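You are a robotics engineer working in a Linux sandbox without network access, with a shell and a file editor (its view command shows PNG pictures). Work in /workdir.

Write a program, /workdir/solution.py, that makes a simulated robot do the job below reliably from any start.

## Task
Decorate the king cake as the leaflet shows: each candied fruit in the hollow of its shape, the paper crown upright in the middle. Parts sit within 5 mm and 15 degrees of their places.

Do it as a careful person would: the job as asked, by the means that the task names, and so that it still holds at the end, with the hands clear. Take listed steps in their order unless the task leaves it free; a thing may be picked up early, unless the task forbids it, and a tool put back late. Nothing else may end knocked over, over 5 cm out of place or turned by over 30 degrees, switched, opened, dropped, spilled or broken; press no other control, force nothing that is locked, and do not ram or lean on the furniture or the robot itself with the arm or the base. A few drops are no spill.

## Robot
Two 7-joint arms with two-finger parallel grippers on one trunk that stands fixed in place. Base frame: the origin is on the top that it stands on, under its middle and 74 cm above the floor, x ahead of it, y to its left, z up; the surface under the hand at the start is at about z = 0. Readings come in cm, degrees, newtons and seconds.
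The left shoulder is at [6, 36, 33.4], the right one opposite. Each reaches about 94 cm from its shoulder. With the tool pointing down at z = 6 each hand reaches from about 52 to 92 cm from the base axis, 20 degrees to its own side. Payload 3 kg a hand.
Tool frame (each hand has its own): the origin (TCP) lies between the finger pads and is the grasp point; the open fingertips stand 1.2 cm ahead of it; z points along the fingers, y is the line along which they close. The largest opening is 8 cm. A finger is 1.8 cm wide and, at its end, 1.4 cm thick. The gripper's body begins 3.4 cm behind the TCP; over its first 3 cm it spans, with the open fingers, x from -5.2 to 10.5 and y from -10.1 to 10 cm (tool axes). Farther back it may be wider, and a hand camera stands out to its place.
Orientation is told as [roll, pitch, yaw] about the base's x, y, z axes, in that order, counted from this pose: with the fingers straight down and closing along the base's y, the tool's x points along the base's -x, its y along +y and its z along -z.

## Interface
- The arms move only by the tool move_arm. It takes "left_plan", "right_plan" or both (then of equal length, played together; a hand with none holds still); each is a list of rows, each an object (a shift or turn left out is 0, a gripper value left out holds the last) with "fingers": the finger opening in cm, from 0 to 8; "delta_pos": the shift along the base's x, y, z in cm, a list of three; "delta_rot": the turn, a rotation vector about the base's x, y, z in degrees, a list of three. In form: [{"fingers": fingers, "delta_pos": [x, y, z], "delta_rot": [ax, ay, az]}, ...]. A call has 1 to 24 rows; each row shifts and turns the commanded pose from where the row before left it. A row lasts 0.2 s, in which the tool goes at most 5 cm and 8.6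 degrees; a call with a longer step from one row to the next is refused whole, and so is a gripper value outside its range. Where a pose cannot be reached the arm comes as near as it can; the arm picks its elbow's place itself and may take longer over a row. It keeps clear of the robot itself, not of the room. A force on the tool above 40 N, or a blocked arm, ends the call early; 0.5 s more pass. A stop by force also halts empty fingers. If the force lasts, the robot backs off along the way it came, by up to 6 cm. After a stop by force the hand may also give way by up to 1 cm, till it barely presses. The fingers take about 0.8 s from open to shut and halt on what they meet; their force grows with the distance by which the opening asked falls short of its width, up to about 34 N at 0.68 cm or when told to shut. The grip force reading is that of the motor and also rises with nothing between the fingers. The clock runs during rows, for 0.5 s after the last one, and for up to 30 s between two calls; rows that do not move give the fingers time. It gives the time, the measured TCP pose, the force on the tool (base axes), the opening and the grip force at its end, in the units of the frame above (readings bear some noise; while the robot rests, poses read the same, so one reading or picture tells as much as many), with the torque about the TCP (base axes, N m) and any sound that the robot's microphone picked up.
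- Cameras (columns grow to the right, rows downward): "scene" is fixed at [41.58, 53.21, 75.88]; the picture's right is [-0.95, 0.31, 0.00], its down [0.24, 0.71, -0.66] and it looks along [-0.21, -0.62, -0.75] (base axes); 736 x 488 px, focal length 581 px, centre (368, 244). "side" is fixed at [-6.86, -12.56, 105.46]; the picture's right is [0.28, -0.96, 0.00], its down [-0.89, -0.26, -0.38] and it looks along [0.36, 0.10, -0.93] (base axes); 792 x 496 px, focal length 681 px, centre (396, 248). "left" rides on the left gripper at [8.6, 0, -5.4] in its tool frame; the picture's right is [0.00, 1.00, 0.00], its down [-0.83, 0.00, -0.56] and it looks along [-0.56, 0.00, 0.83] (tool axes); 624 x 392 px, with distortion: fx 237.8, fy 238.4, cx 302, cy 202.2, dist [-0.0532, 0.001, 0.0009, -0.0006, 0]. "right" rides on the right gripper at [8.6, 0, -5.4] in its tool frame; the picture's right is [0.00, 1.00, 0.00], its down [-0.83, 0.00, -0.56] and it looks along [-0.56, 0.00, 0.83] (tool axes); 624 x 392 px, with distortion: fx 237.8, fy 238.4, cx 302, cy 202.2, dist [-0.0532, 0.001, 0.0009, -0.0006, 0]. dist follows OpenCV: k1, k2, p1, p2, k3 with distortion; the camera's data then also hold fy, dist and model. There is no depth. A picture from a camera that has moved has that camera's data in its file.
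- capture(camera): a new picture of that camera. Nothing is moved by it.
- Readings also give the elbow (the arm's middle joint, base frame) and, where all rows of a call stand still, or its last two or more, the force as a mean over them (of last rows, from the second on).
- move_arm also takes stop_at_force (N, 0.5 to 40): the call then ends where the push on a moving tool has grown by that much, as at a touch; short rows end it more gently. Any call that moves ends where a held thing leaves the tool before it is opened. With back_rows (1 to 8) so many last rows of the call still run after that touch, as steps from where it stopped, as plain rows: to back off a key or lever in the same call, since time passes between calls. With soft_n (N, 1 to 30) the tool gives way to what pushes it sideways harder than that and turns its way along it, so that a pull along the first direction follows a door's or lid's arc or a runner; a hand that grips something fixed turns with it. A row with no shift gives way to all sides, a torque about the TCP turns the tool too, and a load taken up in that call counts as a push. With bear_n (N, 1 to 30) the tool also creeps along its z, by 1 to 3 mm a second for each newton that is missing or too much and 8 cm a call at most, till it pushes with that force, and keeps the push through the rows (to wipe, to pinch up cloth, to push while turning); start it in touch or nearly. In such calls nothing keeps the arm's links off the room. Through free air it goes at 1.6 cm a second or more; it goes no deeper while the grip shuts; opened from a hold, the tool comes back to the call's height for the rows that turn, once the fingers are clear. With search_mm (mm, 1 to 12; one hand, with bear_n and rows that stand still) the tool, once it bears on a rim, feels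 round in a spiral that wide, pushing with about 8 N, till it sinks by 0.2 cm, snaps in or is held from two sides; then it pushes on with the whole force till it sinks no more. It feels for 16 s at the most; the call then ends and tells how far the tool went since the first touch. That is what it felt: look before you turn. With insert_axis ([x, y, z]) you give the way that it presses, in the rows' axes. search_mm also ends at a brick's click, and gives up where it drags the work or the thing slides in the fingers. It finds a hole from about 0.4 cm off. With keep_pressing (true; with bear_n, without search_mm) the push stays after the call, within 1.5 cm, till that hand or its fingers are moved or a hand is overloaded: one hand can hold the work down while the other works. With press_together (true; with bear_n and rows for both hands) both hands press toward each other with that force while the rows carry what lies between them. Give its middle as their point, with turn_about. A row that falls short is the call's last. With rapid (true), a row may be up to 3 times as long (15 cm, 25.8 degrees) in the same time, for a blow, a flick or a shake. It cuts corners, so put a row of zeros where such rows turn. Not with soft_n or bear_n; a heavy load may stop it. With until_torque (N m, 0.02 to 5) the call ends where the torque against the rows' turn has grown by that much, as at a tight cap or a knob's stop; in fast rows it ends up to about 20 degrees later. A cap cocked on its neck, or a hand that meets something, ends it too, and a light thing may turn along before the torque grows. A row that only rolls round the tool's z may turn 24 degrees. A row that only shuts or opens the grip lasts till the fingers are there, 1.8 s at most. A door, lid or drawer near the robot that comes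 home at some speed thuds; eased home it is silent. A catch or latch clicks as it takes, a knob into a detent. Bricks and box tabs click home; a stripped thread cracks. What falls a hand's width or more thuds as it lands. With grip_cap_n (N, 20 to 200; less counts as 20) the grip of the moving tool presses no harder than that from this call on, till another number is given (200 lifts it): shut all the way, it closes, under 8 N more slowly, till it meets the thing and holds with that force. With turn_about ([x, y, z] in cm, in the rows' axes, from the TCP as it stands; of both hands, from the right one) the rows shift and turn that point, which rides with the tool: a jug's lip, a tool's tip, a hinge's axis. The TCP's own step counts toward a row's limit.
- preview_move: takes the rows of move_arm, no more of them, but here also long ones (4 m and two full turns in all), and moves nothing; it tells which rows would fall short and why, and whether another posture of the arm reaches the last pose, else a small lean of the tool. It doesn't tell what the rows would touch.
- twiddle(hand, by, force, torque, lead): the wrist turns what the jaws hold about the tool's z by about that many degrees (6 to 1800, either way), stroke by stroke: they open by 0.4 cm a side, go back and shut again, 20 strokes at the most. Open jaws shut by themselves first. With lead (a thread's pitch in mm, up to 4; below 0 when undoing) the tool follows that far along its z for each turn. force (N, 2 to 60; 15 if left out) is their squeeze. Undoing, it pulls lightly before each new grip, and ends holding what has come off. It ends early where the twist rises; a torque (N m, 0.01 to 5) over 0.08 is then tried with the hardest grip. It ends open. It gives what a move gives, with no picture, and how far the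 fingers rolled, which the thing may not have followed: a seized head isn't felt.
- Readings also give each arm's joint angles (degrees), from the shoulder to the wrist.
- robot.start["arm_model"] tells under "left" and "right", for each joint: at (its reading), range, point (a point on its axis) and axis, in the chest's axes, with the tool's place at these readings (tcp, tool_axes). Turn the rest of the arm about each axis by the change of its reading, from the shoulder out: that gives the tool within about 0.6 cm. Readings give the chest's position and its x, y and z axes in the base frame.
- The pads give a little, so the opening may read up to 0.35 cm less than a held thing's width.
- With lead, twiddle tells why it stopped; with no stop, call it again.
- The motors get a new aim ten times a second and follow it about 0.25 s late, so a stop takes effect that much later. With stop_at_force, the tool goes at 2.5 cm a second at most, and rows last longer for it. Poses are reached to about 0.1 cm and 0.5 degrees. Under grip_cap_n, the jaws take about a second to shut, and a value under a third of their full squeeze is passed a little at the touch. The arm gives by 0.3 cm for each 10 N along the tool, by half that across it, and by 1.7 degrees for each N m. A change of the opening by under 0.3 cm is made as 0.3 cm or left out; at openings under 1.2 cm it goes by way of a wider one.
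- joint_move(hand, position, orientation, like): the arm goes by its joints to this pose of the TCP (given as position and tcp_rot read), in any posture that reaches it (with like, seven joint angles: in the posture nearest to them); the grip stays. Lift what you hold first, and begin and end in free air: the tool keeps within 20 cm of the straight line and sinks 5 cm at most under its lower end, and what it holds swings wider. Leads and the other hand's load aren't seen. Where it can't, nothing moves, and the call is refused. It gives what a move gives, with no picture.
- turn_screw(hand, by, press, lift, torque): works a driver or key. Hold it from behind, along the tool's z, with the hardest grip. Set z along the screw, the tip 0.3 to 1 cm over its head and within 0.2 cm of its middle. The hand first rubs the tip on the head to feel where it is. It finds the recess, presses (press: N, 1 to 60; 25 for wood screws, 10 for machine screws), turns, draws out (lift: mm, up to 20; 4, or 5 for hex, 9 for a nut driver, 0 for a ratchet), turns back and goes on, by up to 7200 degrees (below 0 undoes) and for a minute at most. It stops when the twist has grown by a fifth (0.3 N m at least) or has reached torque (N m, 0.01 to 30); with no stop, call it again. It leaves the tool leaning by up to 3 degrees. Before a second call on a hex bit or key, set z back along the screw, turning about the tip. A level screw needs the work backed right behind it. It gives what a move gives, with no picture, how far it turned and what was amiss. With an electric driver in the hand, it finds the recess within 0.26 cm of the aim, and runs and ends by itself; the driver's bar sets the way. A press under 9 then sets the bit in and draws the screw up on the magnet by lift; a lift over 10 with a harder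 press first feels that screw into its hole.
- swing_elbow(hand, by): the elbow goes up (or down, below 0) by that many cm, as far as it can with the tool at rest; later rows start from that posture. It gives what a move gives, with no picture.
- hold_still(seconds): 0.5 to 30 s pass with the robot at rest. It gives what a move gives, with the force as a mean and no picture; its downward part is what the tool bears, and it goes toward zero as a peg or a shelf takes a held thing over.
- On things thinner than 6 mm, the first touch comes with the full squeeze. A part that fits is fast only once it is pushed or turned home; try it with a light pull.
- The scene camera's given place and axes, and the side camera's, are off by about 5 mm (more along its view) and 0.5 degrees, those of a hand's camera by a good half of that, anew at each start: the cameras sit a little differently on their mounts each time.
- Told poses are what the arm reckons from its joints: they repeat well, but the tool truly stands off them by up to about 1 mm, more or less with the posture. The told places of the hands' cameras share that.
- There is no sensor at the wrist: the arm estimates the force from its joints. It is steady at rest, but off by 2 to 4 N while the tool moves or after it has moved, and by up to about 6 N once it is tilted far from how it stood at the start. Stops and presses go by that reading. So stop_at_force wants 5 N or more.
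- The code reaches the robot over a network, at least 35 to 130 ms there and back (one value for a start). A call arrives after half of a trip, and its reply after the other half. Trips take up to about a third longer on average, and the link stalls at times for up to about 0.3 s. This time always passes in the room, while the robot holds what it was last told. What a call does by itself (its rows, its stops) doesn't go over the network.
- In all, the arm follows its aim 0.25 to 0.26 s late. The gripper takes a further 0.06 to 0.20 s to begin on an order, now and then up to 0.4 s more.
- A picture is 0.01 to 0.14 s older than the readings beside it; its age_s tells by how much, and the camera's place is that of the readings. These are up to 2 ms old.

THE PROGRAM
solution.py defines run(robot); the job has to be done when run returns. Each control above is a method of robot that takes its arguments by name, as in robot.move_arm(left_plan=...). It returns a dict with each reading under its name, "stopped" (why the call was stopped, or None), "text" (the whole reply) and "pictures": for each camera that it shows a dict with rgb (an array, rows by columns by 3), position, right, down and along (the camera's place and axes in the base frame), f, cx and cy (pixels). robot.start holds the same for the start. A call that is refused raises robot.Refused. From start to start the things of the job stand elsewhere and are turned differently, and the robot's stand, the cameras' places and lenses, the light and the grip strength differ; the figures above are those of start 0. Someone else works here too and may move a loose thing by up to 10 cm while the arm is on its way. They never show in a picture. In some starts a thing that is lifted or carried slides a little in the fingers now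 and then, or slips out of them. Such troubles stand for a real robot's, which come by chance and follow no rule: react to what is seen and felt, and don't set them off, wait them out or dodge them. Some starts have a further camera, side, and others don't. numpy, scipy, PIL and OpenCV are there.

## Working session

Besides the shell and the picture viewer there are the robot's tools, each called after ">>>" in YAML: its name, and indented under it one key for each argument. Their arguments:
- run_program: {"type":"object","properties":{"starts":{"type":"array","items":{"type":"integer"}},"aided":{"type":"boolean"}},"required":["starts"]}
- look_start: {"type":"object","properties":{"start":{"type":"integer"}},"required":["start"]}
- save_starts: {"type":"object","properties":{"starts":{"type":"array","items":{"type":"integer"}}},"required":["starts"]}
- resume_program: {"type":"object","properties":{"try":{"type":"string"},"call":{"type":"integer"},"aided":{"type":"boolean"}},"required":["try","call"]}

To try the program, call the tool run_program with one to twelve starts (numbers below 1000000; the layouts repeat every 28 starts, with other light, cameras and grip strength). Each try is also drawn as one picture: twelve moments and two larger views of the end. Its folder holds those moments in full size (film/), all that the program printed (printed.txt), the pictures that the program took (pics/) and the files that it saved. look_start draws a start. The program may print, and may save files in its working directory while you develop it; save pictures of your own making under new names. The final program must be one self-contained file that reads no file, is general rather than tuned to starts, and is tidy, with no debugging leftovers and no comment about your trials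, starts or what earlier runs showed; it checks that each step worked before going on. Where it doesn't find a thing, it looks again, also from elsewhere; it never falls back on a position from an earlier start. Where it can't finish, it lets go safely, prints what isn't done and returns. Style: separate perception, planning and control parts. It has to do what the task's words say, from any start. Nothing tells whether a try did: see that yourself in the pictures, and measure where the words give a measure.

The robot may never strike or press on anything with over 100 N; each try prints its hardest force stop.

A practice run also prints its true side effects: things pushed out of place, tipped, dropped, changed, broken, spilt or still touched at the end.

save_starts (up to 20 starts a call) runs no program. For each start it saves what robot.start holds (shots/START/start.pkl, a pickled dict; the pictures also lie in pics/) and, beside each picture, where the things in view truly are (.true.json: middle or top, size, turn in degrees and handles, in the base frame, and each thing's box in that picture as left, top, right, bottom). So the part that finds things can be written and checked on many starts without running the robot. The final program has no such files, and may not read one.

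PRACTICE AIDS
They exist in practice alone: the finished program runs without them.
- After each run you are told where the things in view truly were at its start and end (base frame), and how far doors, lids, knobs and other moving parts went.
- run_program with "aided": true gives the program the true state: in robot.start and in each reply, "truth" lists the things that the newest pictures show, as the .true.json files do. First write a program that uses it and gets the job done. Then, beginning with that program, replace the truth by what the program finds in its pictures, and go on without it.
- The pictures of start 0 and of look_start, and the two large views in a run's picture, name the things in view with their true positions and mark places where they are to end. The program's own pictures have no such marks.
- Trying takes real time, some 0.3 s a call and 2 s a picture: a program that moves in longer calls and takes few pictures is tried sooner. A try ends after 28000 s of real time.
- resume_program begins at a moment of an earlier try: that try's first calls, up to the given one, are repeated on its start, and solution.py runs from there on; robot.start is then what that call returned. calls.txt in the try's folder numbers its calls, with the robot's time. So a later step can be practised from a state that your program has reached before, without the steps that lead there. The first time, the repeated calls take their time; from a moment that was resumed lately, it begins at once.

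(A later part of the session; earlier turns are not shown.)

```bash
cd /workdir && cat src/a_common.py src/d_control.py
```

```text
"""Decorate the king cake: twelve candied fruits into their hollows, then the paper crown.

Parts: the things of the job, perception, planning, control, and the job that joins them.
Lengths are in cm, forces in N, angles in radians unless a name says degrees.
"""
import itertools
from collections import Counter
from contextlib import suppress
from copy import copy
from dataclasses import dataclass, field, replace

import cv2
import numpy as np
from scipy import ndimage
from scipy.optimize import least_squares, linear_sum_assignment
from scipy.sparse.csgraph import dijkstra
from scipy.spatial.transform import Rotation

# ======================================================================================
# The things of the job
# ======================================================================================

HANDS = ("left", "right")
UP = np.array([0.0, 0.0, 1.0])
TOOL_DOWN = np.diag([-1.0, 1.0, -1.0])
FINGERTIP = 1.2           # how far the fingertips stand ahead of the TCP
FINGER_HALF_WIDTH = 0.9


def turn_z(angle):
    return Rotation.from_euler("z", angle).as_matrix()


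def turn_y(angle):
    return Rotation.from_euler("y", angle).as_matrix()


def turn_x(angle):
    return Rotation.from_euler("x", angle).as_matrix()


def turns_between(rot_from, rot_to):
    """Rotation vectors that lead from one orientation to another."""
    return Rotation.from_matrix(rot_to @ np.swapaxes(rot_from, -1, -2)).as_rotvec()


def heading(angle):
    """The level unit vectors at the given angles."""
    angle = np.asarray(angle, float)
    return np.stack([np.cos(angle), np.sin(angle), np.zeros_like(angle)], -1)


def wrap(angle, period=2 * np.pi):
    return (angle + period / 2) % period - period / 2


def other_hand(hand):
    return HANDS[1 - HANDS.index(hand)]


def tool_pose(reply, hand):
    """The TCP and the tool's orientation, as a reply of the robot tells them."""
    turn = Rotation.from_euler("xyz", reply[f"{hand}_tcp_rot"], degrees=True)
    return np.array(reply[f"{hand}_position"], float), turn.as_matrix() @ TOOL_DOWN


def oval(length, width, squareness=2.0, count=32):
    """Points round a level oval; it is an ellipse at a squareness of 2."""
    circle = heading(np.linspace(0, 2 * np.pi, count, endpoint=False))
    return circle / np.linalg.norm(circle, squareness, axis=1, keepdims=True) * [length / 2, width / 2, 0]


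def layered(length, width, layers, squareness=2.0):
    """Points on a stack of ovals, each given as (height, share of the full size)."""
    return np.vstack([oval(length, width, squareness) * share + z * UP for z, share in layers])


def bevelled_bar(length, width, height, bevel):
    half = np.array([length, width, height]) / 2
    corners = np.array(list(itertools.product((-1, 1), repeat=3)))
    faces = [corners * (half - bevel * (1 - axis)) for axis in np.eye(3)]
    return np.vstack(faces) + height / 2 * UP


def crown_wall(radii, band, height):
    """The flat pieces of a crown's wall, two to each spike."""
    corners = [[heading(i * np.pi / CROWN_SPIKES) * radius + z * UP for radius in radii for z in (0, top)]
               for i, top in enumerate([band, height] * CROWN_SPIKES)]
    return tuple(np.array(corners[i - 1] + corners[i]) for i in range(len(corners)))


@dataclass(frozen=True)
class Colour:
    """Ranges of hue (degrees, red at 0), saturation and brightness."""
    hue: tuple
    saturation: tuple
    brightness: tuple = (-10, 300)
    gloom: float = 25.0     # the brightness under which it can't be told from other colours
    sheen: "Colour" = None  # how it may look where it mirrors the light

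    def match(self, rgb):
        """From 0 to 1, how well each pixel of a picture fits."""
        hue, saturation, brightness = cv2.split(cv2.cvtColor(np.maximum(rgb, 0), cv2.COLOR_RGB2HSV))
        fit = 1.0
        for value, (low, high), soft in ((wrap(hue, 360), self.hue, 6), (saturation, self.saturation, 0.12),
                                         (brightness, self.brightness, 20)):
            fit = fit * np.clip(np.minimum(value - low, high - value) / soft + 0.5, 0, 1)
        return fit

    def may_match(self, rgb):
        fit = np.maximum(self.match(rgb), np.clip((self.gloom - rgb.max(-1)) / 15, 0, 1))
        return np.maximum(fit, self.sheen.match(rgb)) if self.sheen else fit


@dataclass(frozen=True, eq=False)
class Kind:
    """A kind of part. Its frame lies in the middle of its foot, x along its length."""
    name: str
    length: float
    width: float
    height: float
    grip_level: float      # height of the fingertips over its foot while it is held
    bite: float            # how far under its width the fingers shut: enough to hold it, too little to spoil it
    colour: Colour
    pieces: tuple          # sets of points whose hulls make up its shape
    hollow: tuple = ()     # length, width and squareness of its hollow in the cake
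    period: float = 0.0    # the least turn after which it looks the same; 0 if it always does

    @property
    def is_round(self):
        return self.length == self.width


CROWN_SPIKES = 8
ORANGE = Kind("orange", 3.7, 2.0, 1.5, 0.4, 0.34, Colour((11, 39), (0.62, 2)),
              (layered(3.64, 1.92, [(0, 0.66), (0.25, 0.97), (0.55, 1), (0.9, 0.94), (1.25, 0.73), (1.5, 0.33)], 1.8),),
              (4.75, 2.5, 2.1), np.pi)
STRIP = Kind("pumpkin strip", 3.7, 1.4, 1.4, 0.5, 0.18, Colour((65, 140), (0.28, 2)),
             (bevelled_bar(3.57, 1.35, 1.36, 0.16),), (4.83, 1.9, 4.6), np.pi)
FIG = Kind("fig", 2.8, 2.8, 2.8, 0.45, 0.5,
           Colour((-50, 9), (0.18, 0.66), (-10, 170), 45, Colour((-200, 200), (-1, 0.36), (-10, 90))),
           (layered(2.74, 2.74, [(0, 0.51), (0.3, 0.92), (0.7, 1), (1.1, 0.99), (1.5, 0.8), (2.8, 0.04)]),),
           (3.3, 3.3, 2.3))
CHERRY = Kind("cherry", 2.1, 2.1, 1.9, 0.45, 0.42, Colour((-12, 10), (0.6, 2)),
              (layered(1.97, 1.97, [(0, 0.6), (0.25, 0.82), (0.6, 0.99), (0.95, 1), (1.3, 0.97), (1.65, 0.76),
                                    (1.87, 0.22)]),), (2.6, 2.6, 2.4))
CROWN = Kind("paper crown", 5.6, 5.6, 4.0, 2.7, 0.28, Colour((17, 52), (0.68, 2)),
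             crown_wall((2.68, 2.8), 2.93, 4.12), period=2 * np.pi / CROWN_SPIKES)
CROWN_CORE = replace(CROWN, length=0.1, width=0.1, height=3.1, grip_level=2.0)  # what fingers that fill it stand round

FRUITS = (ORANGE, STRIP, FIG, CHERRY)
LEAFLET_STEPS = (*FRUITS, CROWN)
HOLLOW_KINDS = (STRIP, FIG, ORANGE, CHERRY) * 3     # anticlockwise, evenly spaced
HOLLOW_RING = 8.2
HOLLOW_FLOOR = 4.8
HOLLOW_RIM = 5.16
CAKE_TOP = 5.6
CAKE_HALF_WIDTH = 4.2
CAKE_ROUNDING = 2.75
PLATE_RADIUS = 13.6
PLATE_TOP = 0.4
DISH_SIZE = (21.0, 16.0)
DISH_FLOOR = 0.4
DISH_RIM = 1.2
LEAFLET_WIDTH = 42.0
LEAFLET_HEIGHT = 26.5
LEAFLET_LEAN = np.radians(26.5)
LEAFLET_DEPTH = 19.5
ARM_FOOT_RADIUS = 8.6
CLUTTER_FRONT = 16.0    # x from which on other things may stand
PLACE_TOLERANCE = 0.5
TURN_TOLERANCE = np.radians(15)
SAFE_SHARE = 0.72       # of the tolerances: the rest is left for errors of measurement


@dataclass(eq=False)
class Part:
    """A fruit or the crown, or a seat where one is to go."""
    kind: Kind
    foot: np.ndarray
    rot: np.ndarray
    doubt: float = np.inf    # how far off its measured place may be

    @property
    def yaw(self):
        return np.arctan2(self.rot[1, 0], self.rot[0, 0])

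    @property
    def middle(self):
        return self.foot + self.rot[:, 2] * self.kind.height / 2

    def pieces(self):
        return [self.foot + piece @ self.rot.T for piece in self.kind.pieces]

    def points(self):
        return np.vstack(self.pieces())

    def twist_to(self, other):
        """The least turn about the upright that lines it up with the other."""
        return 0.0 if self.kind.is_round else wrap(other.yaw - self.yaw, np.pi)

    def shifted_to(self, other):
        return replace(self, foot=other.foot, rot=turn_z(self.twist_to(other)) @ self.rot)

    def misfit(self, other):
        """How far it lies from the other's place, and how far it is turned or tilted from it."""
        tilt = np.arccos(np.clip(self.rot[:, 2] @ other.rot[:, 2], -1, 1))
        return np.linalg.norm(self.middle - other.middle), max(abs(self.twist_to(other)), tilt)

    def lies_in(self, seat):
        """Whether it is in the seat's hollow, or the crown in the cake's hole, be it well placed or not."""
        shift, turn = self.misfit(seat)
        return self.kind is seat.kind and shift < (CROWN.width / 2 if self.kind is CROWN else 0.75) and turn < 0.6

    def sits_in(self, seat, share=SAFE_SHARE):
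        shift, turn = self.misfit(seat)
        return self.kind is seat.kind and shift < share * PLACE_TOLERANCE and turn < share * TURN_TOLERANCE


@dataclass(eq=False)
class Flat:
    """The level pose of something that stands on the table."""
    xy: np.ndarray
    yaw: float

    def to_base(self, local):
        return np.asarray(local, float) @ turn_z(self.yaw).T + np.append(self.xy, 0)

    def to_local(self, points):
        return (np.asarray(points, float) - np.append(self.xy, 0)) @ turn_z(self.yaw)


def cake_seats(cake):
    """The twelve seats of the fruits and, last, that of the crown."""
    angles = np.arange(len(HOLLOW_KINDS)) * 2 * np.pi / len(HOLLOW_KINDS)
    seats = [Part(kind, cake.to_base(heading(a) * HOLLOW_RING + HOLLOW_FLOOR * UP), turn_z(cake.yaw + a))
             for kind, a in zip(HOLLOW_KINDS, angles)]
    return seats + [Part(CROWN, cake.to_base(PLATE_TOP * UP), turn_z(cake.yaw))]


@dataclass
class Scene:
    """What is known of the table and of all that stands on it."""
    cake: Flat = None
    seats: list = field(default_factory=list)
    dishes: list = field(default_factory=list)
    parts: list = field(default_factory=list)
    leaflets: list = field(default_factory=list)  # the middle of each one's front edge; x leads behind it
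    far_edge: float = np.inf                      # x of the wall ahead
    right_edge: float = -np.inf                   # y of the wall on the right
    left_edge: float = np.inf                     # y from which on other things stand on the table
    arm_feet: tuple = ()                          # where the arms stand on the table

    def put_cake(self, cake):
        """Takes a new pose of the cake; its seats and what lies on it go along."""
        if self.cake is None:
            self.seats = cake_seats(cake)
        else:
            for part in self.seats + [part for part in self.parts if self.is_on_cake(part.foot)]:
                part.foot = cake.to_base(self.cake.to_local(part.foot))
                part.rot = turn_z(cake.yaw - self.cake.yaw) @ part.rot
        self.cake = cake

    def is_on_cake(self, point):
        return np.linalg.norm(point[:2] - self.cake.xy) < HOLLOW_RING + CAKE_HALF_WIDTH

    def rests_on_cake(self, part):
        return self.is_on_cake(part.foot) and part.foot[2] < self.level_under(part.foot) + 0.9

    def is_on_table(self, point):
        return (-5 < point[0] < self.far_edge and self.right_edge < point[1] < self.left_edge - 2
                and all(np.linalg.norm(point[:2] - foot) > ARM_FOOT_RADIUS + 1 for foot in self.arm_feet))

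    def dish_under(self, point):
        return next((dish for dish in self.dishes
                     if np.all(np.abs(dish.to_local(point)[:2]) < np.array(DISH_SIZE) / 2)), None)

    def level_under(self, point):
        """The height at which a part would rest there."""
        from_middle = np.linalg.norm(point[:2] - self.cake.xy)
        if abs(from_middle - HOLLOW_RING) < CAKE_HALF_WIDTH - 1:
            in_hollow = any(np.linalg.norm(seat.foot[:2] - point[:2]) < 0.8 for seat in self.seats)
            return HOLLOW_FLOOR if in_hollow else CAKE_TOP
        if from_middle < PLATE_RADIUS:
            return PLATE_TOP
        return DISH_FLOOR if self.dish_under(point) else 0.0

    def seat_of(self, part):
        return next((seat for seat in self.seats if part.lies_in(seat)), None)

    def empty_seats(self, kind):
        return [seat for seat in self.seats
                if seat.kind is kind and not any(part.lies_in(seat) for part in self.parts)]

    def loose_parts(self, kind):
        return [part for part in self.parts if part.kind is kind and not self.seat_of(part)]

    def near_misses(self, kind):
        """The parts of the kind that lie in a seat, but not well."""
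        return [part for part in self.parts
                if part.kind is kind and self.seat_of(part) and not part.sits_in(self.seat_of(part))]

    def unfinished_seats(self):
        return [seat for seat in self.seats if not any(part.sits_in(seat, share=1.0) for part in self.parts)]


# ======================================================================================
# Control
# ======================================================================================

ROWS_PER_CALL = 24
TOUCH_FORCE = 7.0
LEAST_SQUEEZE = 1.0
DEEPER_BITES = (0.0, 0.15, 0.3)


class Mishap(Exception):
    """A step did not work as planned."""


class Blocked(Mishap):
    """A move did not get to its end."""


class Declined(Blocked):
    """The robot refused a move, and nothing has moved."""


class Slipped(Mishap):
    """The fingers have lost their part."""


def plan_rows(pose, points, rot, step):
    """Rows that lead from a pose straight through the points, turning on the way to the first."""
    position, turn, rows = pose[0], np.degrees(turns_between(pose[1], rot)), []
    for point in points:
        count = int(np.ceil(max(np.linalg.norm(point - position) / step, np.linalg.norm(turn) / 6, 0.01)))
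        rows += [{"delta_pos": ((point - position) / count).tolist(), "delta_rot": (turn / count).tolist()}] * count
        position, turn = point, np.zeros(3)
    return rows


class Hands:
    """Moves the arms, works the fingers and keeps the latest readings."""

    def __init__(self, robot):
        self.robot, self.reply = robot, robot.start
        self.aims = {hand: self.pose(hand) for hand in HANDS}

    def pose(self, hand):
        return tool_pose(self.reply, hand)

    def posture(self, hand):
        return np.radians(self.reply[f"{hand}_joint angles"])

    def opening(self, hand):
        return self.reply[f"{hand}_opening"]

    def squeeze(self, hand):
        return self.reply[f"{hand}_grip_force"]

    def is_holding(self, hand):
        """Whether the fingers squeeze something. A weak reading is confirmed by a second one at rest."""
        if self.squeeze(hand) <= LEAST_SQUEEZE / 2:
            self.call("hold_still", seconds=0.7)
        return self.squeeze(hand) > LEAST_SQUEEZE / 2

    def picture(self, camera):
        return self.robot.capture(camera=camera)["pictures"][camera]

    def move(self, hand, points, rot=None, step=2.5, feel=False):
        """Leads the TCP straight through the points; the turn is made on the way to the first."""
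        rot = self.aims[hand][1] if rot is None else rot
        guard = {"stop_at_force": TOUCH_FORCE} if feel else {}

        def drive():
            rows = plan_rows(self.aims[hand], points, rot, step)
            for first in range(0, len(rows), ROWS_PER_CALL):
                self.call("move_arm", **{f"{hand}_plan": rows[first:first + ROWS_PER_CALL]}, **guard)
                if self.reply["stopped"]:
                    break

        self.arrive(hand, points[-1], rot, drive)

    def joint_move(self, hand, position, rot, posture):
        orientation = Rotation.from_matrix(rot @ TOOL_DOWN).as_euler("xyz", degrees=True)
        self.arrive(hand, position, rot, lambda: self.call(
            "joint_move", hand=hand, position=position.tolist(), orientation=orientation.tolist(),
            like=np.degrees(posture).tolist()))

    def arrive(self, hand, position, rot, drive):
        """Drives to a pose and checks it. Where a loss is told but the fingers still hold, it drives on."""
        for _ in range(4):
            drive()
            there, there_rot = self.pose(hand)
            miss = np.linalg.norm(there - position) + 8 * np.linalg.norm(turns_between(there_rot, rot))
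            stopped = self.reply["stopped"]
            self.aims[hand] = (position, rot) if miss < 0.4 and not stopped else (there, there_rot)
            if "left the tool" not in (stopped or ""):
                break
            if not self.is_holding(hand):
                raise Slipped(f"the {hand} hand has lost its part")
        if miss > (0.4 if stopped else 1.0):
            raise Blocked(f"the {hand} hand did not get there: {stopped or 'it fell short'}")

    def set_fingers(self, hand, opening):
        """Orders an opening, and once more if a stop has halted the empty fingers."""
        for _ in range(2):
            if abs(self.opening(hand) - opening) > 0.05:
                self.call("move_arm", **{f"{hand}_plan": [{"fingers": round(float(opening), 2)}]})
            if not self.reply["stopped"] or self.is_holding(hand):
                return

    def grip_gently(self, hand, kind, span):
        """Shuts the fingers just under the span, a little tighter at each try, till they hold the part."""
        wide = self.opening(hand)
        for deeper in DEEPER_BITES:
            self.set_fingers(hand, span - kind.bite - deeper)
            if self.squeeze(hand) > LEAST_SQUEEZE:
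                return
            self.set_fingers(hand, wide)
        raise Mishap("the fingers met nothing")

    def call(self, control, **arguments):
        try:
            self.reply = getattr(self.robot, control)(**arguments)
        except self.robot.Refused as refusal:
            raise Declined(f"{control} was refused: {refusal}") from refusal
```

```bash
cd /workdir && cat src/e_job.py
```

```text
# ======================================================================================
# The job
# ======================================================================================

TRIES_PER_STEP = 14
TRIES_PER_PLACE = 5
TRIES_PER_NUDGE = 3
OVERVIEW_DISTANCE = 40.0
TABLE_VIEW_DISTANCE = 30.0
CAKE_VIEW_DISTANCES = (28.0, 24.0, 20.0)
CLOSE_VIEW_DISTANCE = 18.0
NEARLY_SHUT = 0.4


class Rig:
    """The robot in its scene: it goes by the planner's routes and takes views for the perception."""

    def __init__(self, robot):
        self.start = robot.start
        self.scene = Scene()
        self.hands = Hands(robot)
        self.planner = Planner(robot.start, self.scene)
        self.eyes = Perception(self.scene, robot.start)
        self.scene.arm_feet = tuple(arm.shoulder[:2] for arm in self.planner.arms.values())
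        self.loads = {}     # the part that a hand holds, in its tool frame

    def look(self, camera):
        return self.eyes.view(self.hands.picture(camera), camera, self.hands.reply)

    def travel(self, hand, goal):
        """Brings the arm into a posture along a clear route."""
        if np.abs(self.hands.posture(hand) - goal).max() < 0.06:
            return
        points = hand_points(self.hands.opening(hand), self.loads.get(hand))
        stops = self.planner.route(hand, self.hands.posture(hand), goal, self.hands.posture(other_hand(hand)), points)
        if stops is None:
            raise Blocked(f"the {hand} arm has no clear route")
        for stop in stops:
            try:
                self.swing(hand, stop)
            except Blocked:
                self.planner.shun(hand, stop)
                raise

    def swing(self, hand, goal, splits=2):
        """A straight joint move. What the robot refuses is made in halves, and at last along a straight line."""
        _, _, position, rot = self.planner.arms[hand].frames(goal)
        try:
            self.hands.joint_move(hand, position[0], rot[0], goal)
        except Declined:
            if splits:
                self.swing(hand, (self.hands.posture(hand) + goal) / 2, splits - 1)
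                self.swing(hand, goal, splits - 1)
            else:
                self.hands.move(hand, position, rot[0])

    def park(self, hand):
        self.travel(hand, self.planner.rest[hand])

    def rise(self, hand, level):
        position, _ = self.hands.aims[hand]
        if position[2] < level - 0.3:
            with suppress(Mishap):
                self.hands.move(hand, [np.append(position[:2], level)])

    def look_from(self, hand, viewpoints):
        """A view from the first of the viewpoints that the arm gets to, and that viewpoint's bearing."""
        for _, bearing, posture in viewpoints[:4]:
            with suppress(Blocked):
                self.park(other_hand(hand))
                self.travel(hand, posture)
                return self.look(hand), bearing
        raise Mishap(f"the {hand} hand has no place to look from")

    def look_at(self, point, distance, hands=None):
        """A view of the point from the hand that has it easiest."""
        options = {hand: self.planner.viewpoints(hand, point, distance) for hand in hands or self.planner.working_hands}
        hand = min(options, key=lambda hand: options[hand][0][0] if options[hand] else np.inf)
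        return self.look_from(hand, options[hand])[0]

    @property
    def cake_middle(self):
        return np.append(self.scene.cake.xy, CAKE_TOP)


class Survey(Rig):
    """Finds the things of the job."""

    def survey(self):
        views = [self.eyes.view(self.start["pictures"][hand], hand, self.start) for hand in HANDS]
        for hand in HANDS:
            self.rise(hand, HIGH_LEVEL)
            views.append(self.look(hand))
        self.map_table(views)
        for hand in HANDS:
            with suppress(Blocked):
                self.park(hand)
        parked = [self.look(camera) for camera in self.start["pictures"]]
        views += parked + [self.find_cake(parked)]
        self.map_table(views)
        self.enlist_hands([], views)
        if not self.planner.working_hands:
            raise Mishap("no hand gets a good view of the cake")
        for side in (1, -1):
            with suppress(Mishap):
                views.append(self.look_at(np.append(self.scene.cake.xy + [0, 29 * side], 0), TABLE_VIEW_DISTANCE))
        self.map_table(views)
        for view in views[:-3:-1]:
            self.eyes.spot_parts(view)

    def map_table(self, views):
        self.eyes.map_table(views)
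        self.planner.choose_rest()

    def find_cake(self, views):
        """Looks for the cake in the views, then along the table, till a view from above confirms it. Gives that."""
        for lookout in [None, *self.planner.lookouts(np.array([30.0, 0.0, 0.0]))]:
            with suppress(Mishap):
                if lookout is not None:
                    views = [self.look_at(lookout, OVERVIEW_DISTANCE)]
                if self.eyes.find_cake(views):
                    overview = self.look_at(self.cake_middle, OVERVIEW_DISTANCE)
                    if self.eyes.find_cake([overview], self.scene.cake):
                        return overview
            self.scene.cake = None
        raise Mishap("the cake is not to be seen")

    def enlist_hands(self, calibrated, views):
        """Only a hand whose camera is calibrated is given work."""
        self.planner.working_hands = [hand for hand in HANDS if hand in calibrated or self.calibrate(hand, views)]

    def calibrate(self, hand, views):
        """Fits the cake and the hand's camera to views from bearings as far apart as the arm allows."""
        bearings = []

        def price(viewpoint):
            return viewpoint[0] - 2.5 * min((abs(wrap(viewpoint[1] - bearing)) for bearing in bearings), default=0)

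        for distance in CAKE_VIEW_DISTANCES:
            with suppress(Mishap):
                viewpoints = self.planner.viewpoints(hand, self.cake_middle, distance)
                view, bearing = self.look_from(hand, sorted(viewpoints, key=price))
                views.append(view)
                if self.eyes.fit_cake(view, calibrate=True):
                    bearings.append(bearing)
        return len(bearings) >= 2

    def follow_cake(self, hands=None):
        """Looks at the cake from above and, if it has moved, takes its pose anew. Gives the view."""
        for distance in (CAKE_VIEW_DISTANCES[1], TABLE_VIEW_DISTANCE, OVERVIEW_DISTANCE):
            view = self.look_at(self.cake_middle, distance, hands)
            if not self.eyes.cake_has_moved(view):
                return view
            if self.eyes.find_cake([view], self.scene.cake) and self.eyes.fit_cake(view, calibrate=False):
                return view
        raise Mishap("the cake is not to be seen")

    def look_round(self, point):
        view = self.look_at(point, TABLE_VIEW_DISTANCE - 4)
        self.eyes.follow_dishes(view)
        self.eyes.spot_parts(view)

    def search(self, kind, near):
        """Looks round the table, beginning at a point, till there is a part of the kind for each empty seat."""
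        for point in self.planner.lookouts(near):
            if len(self.scene.loose_parts(kind)) >= len(self.scene.empty_seats(kind)):
                return
            with suppress(Mishap):
                self.look_round(point)


class Job(Survey):
    """Works through the leaflet's steps and checks each of them."""

    def __init__(self, robot):
        super().__init__(robot)
        self.last_seen = {}     # for each kind, where the part that was handled last has been

    # ---- taking a part ---------------------------------------------------------------

    def choose_transfer(self, kind):
        postures = {hand: self.hands.posture(hand) for hand in HANDS}
        task = self.scene.loose_parts(kind), self.scene.empty_seats(kind), postures
        for option in self.planner.options(*task):
            if self.planner.has_routes(option, postures[option.pick.hold.hand]):
                return option
        return None

    def pick_up(self, part, reach):
        """Closes in on the part, looking at each stage, and lifts it."""
        hand, kind = reach.hold.hand, part.kind
        self.last_seen[kind] = part.foot
        self.park(other_hand(hand))
        self.hands.set_fingers(hand, reach.opening)
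        self.travel(hand, reach.posture)
        self.sight(part, reach, leeway=1.2)
        position, rot = reach.pose(part)
        above = max(kind.height, FIG.height) + 0.5 - kind.grip_level
        self.hands.move(hand, [np.append(position[:2], self.hands.aims[hand][0][2]), position + above * UP], rot)
        self.sight(part, reach, leeway=0.8)
        position, rot = reach.pose(part)
        self.hands.move(hand, [position + above * UP, position], rot, feel=True)
        if not self.eyes.is_there(self.look(hand), part):
            raise Mishap(f"the {kind.name} is not between the fingers")
        self.hands.grip_gently(hand, kind, reach.hold.span(kind))
        self.loads[hand] = reach.hold.load(part, self.hands.pose(hand))
        self.scene.parts.remove(part)
        self.hands.move(hand, [hover_over(position, kind)], step=2.0)
        self.check_load(self.look(hand), hand)

    def sight(self, part, reach, leeway):
        """Looks at the part and its neighbours again, and makes sure that the reach still suits."""
        hand = reach.hold.hand
        view = self.look(hand)
        if not self.eyes.measure(view, part, leeway):
            self.scene.parts.remove(part)
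            self.rise(hand, HOVER + 2)
            self.look_round(part.foot)
            raise Mishap(f"the {part.kind.name} is not where it was")
        self.eyes.spot_parts(view, but=part)
        if not self.planner.is_clear(reach, part):
            raise Mishap(f"there is no room for the fingers at the {part.kind.name}")

    def check_load(self, view, hand):
        """Makes sure that the hand still holds its part, and measures how it lies in the fingers now."""
        load = self.loads[hand]
        seen = self.eyes.measure_held(view, self.hands.pose(hand), load)
        if not (self.hands.is_holding(hand) or seen and load.kind is CROWN):
            del self.loads[hand]
            self.track_fall(load.kind, self.hands.pose(hand)[0] * [1, 1, 0])
            raise Mishap(f"the {load.kind.name} has slipped out of the fingers")
        self.loads[hand] = seen or load

    def track_fall(self, kind, point):
        """Notes where a part fell. On the cake, where no search would find it, it is looked for at once."""
        self.last_seen[kind] = point
        if self.scene.is_on_cake(point):
            part = Part(kind, point + self.scene.level_under(point) * UP, np.eye(3))
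            self.scene.parts.append(part)
            self.examine(part)

    # ---- setting it down -------------------------------------------------------------

    def deliver(self, hand, seat, reach):
        """Sets the held part down as planned or, failing that, in another way or place."""
        watch_cake = True
        for _ in range(TRIES_PER_PLACE):
            try:
                return self.set_down(hand, seat, reach, watch_cake)
            except Mishap as mishap:
                if hand not in self.loads:
                    raise
                self.rise(hand, HOVER + 2)
                self.check_load(self.look(hand), hand)
                print(f"Trying again: {mishap}.")
                if isinstance(mishap, Blocked):
                    self.planner.shun(hand, reach.posture)
                elif not isinstance(mishap, Slipped):
                    self.follow_cake([hand])
                    watch_cake = False
                seat, reach = next(self.planner.places_for(seat, reach.hold), (seat, reach))
        raise Mishap(f"the {seat.kind.name} could not be set down")

    def set_down(self, hand, seat, reach, watch_cake):
        self.travel(hand, reach.posture)
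        position, rot = self.aim_load(hand, seat, reach, watch_cake)
        self.hands.move(hand, [np.append(position[:2], self.hands.aims[hand][0][2]), position + 1.2 * UP], rot, 1.5)
        position, rot = self.aim_load(hand, seat, reach, watch_cake=False)
        self.hands.move(hand, [position + 1.2 * UP, position], rot, feel=True)
        self.hands.set_fingers(hand, reach.opening)
        part = replace(seat, doubt=0.15)
        if seat.kind is CROWN:
            part.rot = turn_z(replace(seat, rot=rot @ self.loads[hand].rot).yaw)
        self.scene.parts.append(part)
        self.last_seen[seat.kind] = seat.foot
        del self.loads[hand]
        self.hands.move(hand, [hover_over(position, seat.kind) + UP], step=1.5)
        if not (self.eyes.measure(self.look(hand), part) and part.sits_in(seat)):
            self.examine(part)

    def aim_load(self, hand, seat, reach, watch_cake):
        """Looks at the held part and the cake. Gives the pose in which to let the part go."""
        view = self.look(hand)
        self.check_load(view, hand)
        if watch_cake and seat in self.scene.seats and self.eyes.cake_has_moved(view):
            raise Mishap("the cake is not where it was")
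        return reach.release_pose(self.loads[hand], seat)

    def examine(self, part):
        """Measures a doubtful part from close above, and forgets it if it is not there."""
        view = self.look_at(part.middle, CLOSE_VIEW_DISTANCE)
        part.doubt = np.inf
        if not self.eyes.measure(view, part, 1.5, np.pi / 2):
            self.scene.parts.remove(part)
            self.eyes.spot_parts(view)

    def nudge(self, part, seat):
        """Shifts and turns a part into its place without lifting it: a fruit by its top, the crown from inside."""
        kind = part.kind
        for reach in self.planner.nudges(part, seat)[:4]:
            hand, loose = reach.hold.hand, NEARLY_SHUT if kind is CROWN else reach.opening
            with suppress(Blocked):
                self.park(other_hand(hand))
                self.hands.set_fingers(hand, loose)
                self.travel(hand, reach.posture)
                break
        else:
            raise Mishap(f"no hand gets at the {kind.name}")
        position, rot = reach.pose(seat.shifted_to(part))
        with suppress(Mishap):
            self.hands.move(hand, [np.append(position[:2], self.hands.aims[hand][0][2]), position], rot, feel=True)
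            if kind is CROWN:
                self.hands.set_fingers(hand, reach.opening)
            else:
                self.hands.grip_gently(hand, kind, kind.width)
            position, rot = reach.pose(seat)
            self.hands.move(hand, [position], rot, step=0.3, feel=True)
            part.foot = seat.foot
        self.hands.set_fingers(hand, loose)
        self.rise(hand, HOVER + 2)
        self.examine(part)

    def let_go(self, hand):
        """Lowers what the hand still holds onto the table, off the cake, and lets go."""
        position, rot = self.hands.pose(hand)
        load = self.loads.pop(hand)
        foot = place = position + rot @ load.foot
        with suppress(Mishap):
            if self.scene.is_on_cake(foot):
                place = min((spot.foot for spot in self.planner.free_spots(load.kind)),
                            key=lambda spot: np.linalg.norm(spot - foot), default=foot)
            way = [np.append(place[:2], level) + position - foot for level in (foot[2], self.scene.level_under(place))]
            self.hands.move(hand, way, feel=True)
        self.hands.set_fingers(hand, self.hands.opening(hand) + 0.7)
        self.last_seen[load.kind] = place * [1, 1, 0]

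    def recover(self):
        """Leaves both hands empty and up."""
        for hand in HANDS:
            if hand in self.loads:
                with suppress(Mishap):
                    self.rise(hand, HOVER)
                    self.check_load(self.look(hand), hand)
                    self.let_go(hand)
            self.rise(hand, HOVER + 2)

    # ---- the whole -------------------------------------------------------------------

    def carry_out(self, transfer):
        hand = transfer.pick.hold.hand
        try:
            self.pick_up(transfer.part, transfer.pick)
        except Blocked:
            self.planner.shun(hand, transfer.pick.posture)
            raise
        self.deliver(hand, transfer.seat, transfer.place)

    def fill_seats(self, kind):
        """Brings parts of the kind to their seats till all are filled, or nothing more can be done."""
        looked_again = False
        for _ in range(TRIES_PER_STEP):
            self.search(kind, self.last_seen.get(kind, self.cake_middle - [0, 45, CAKE_TOP]))
            parts, seats = self.scene.loose_parts(kind), self.scene.empty_seats(kind)
            if not (parts and seats):
                return
            try:
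                if transfer := self.choose_transfer(kind):
                    self.carry_out(transfer)
                elif not looked_again:
                    looked_again = True
                    self.enlist_hands(self.planner.working_hands, [])
                    self.look_round(min(parts, key=lambda part: part.misfit(seats[0])).foot)
                else:
                    print(f"No hand can bring the {kind.name} to its place now.")
                    return
            except Mishap as mishap:
                print(f"Trying again: {mishap}.")
                self.recover()

    def do_step(self, kind):
        """One step of the leaflet. Near misses are put right at once, while there is room for the fingers."""
        self.fill_seats(kind)
        for _ in range(TRIES_PER_NUDGE):
            for part in self.scene.near_misses(kind):
                with suppress(Mishap):
                    self.nudge(part, self.scene.seat_of(part))

    def inspect(self):
        """Checks from above that all that was set down on the cake still sits in its place."""
        view = self.follow_cake()
        for part in self.eyes.landmark_parts():
            if not (self.eyes.measure(view, part, 0.5) and any(part.sits_in(seat) for seat in self.scene.seats)):
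                self.examine(part)

    def decorate(self):
        self.survey()
        for steps in (FRUITS, LEAFLET_STEPS, LEAFLET_STEPS):
            for kind in steps:
                self.do_step(kind)
            with suppress(Mishap):
                self.inspect()
            if not self.scene.unfinished_seats():
                return

    def run(self):
        try:
            self.decorate()
        except Mishap as mishap:
            print(f"Giving up: {mishap}.")
        self.recover()
        for hand in HANDS:
            with suppress(Blocked):
                self.park(hand)
        self.report()

    def report(self):
        missing = Counter(seat.kind.name for seat in self.scene.unfinished_seats())
        for name, count in missing.items():
            print(f"Not done: {count} x {name}.")
        if not self.scene.seats:
            print("Not done: nothing is on the cake.")
        elif not missing:
            print("The cake is decorated.")


def run(robot):
    Job(robot).run()
```

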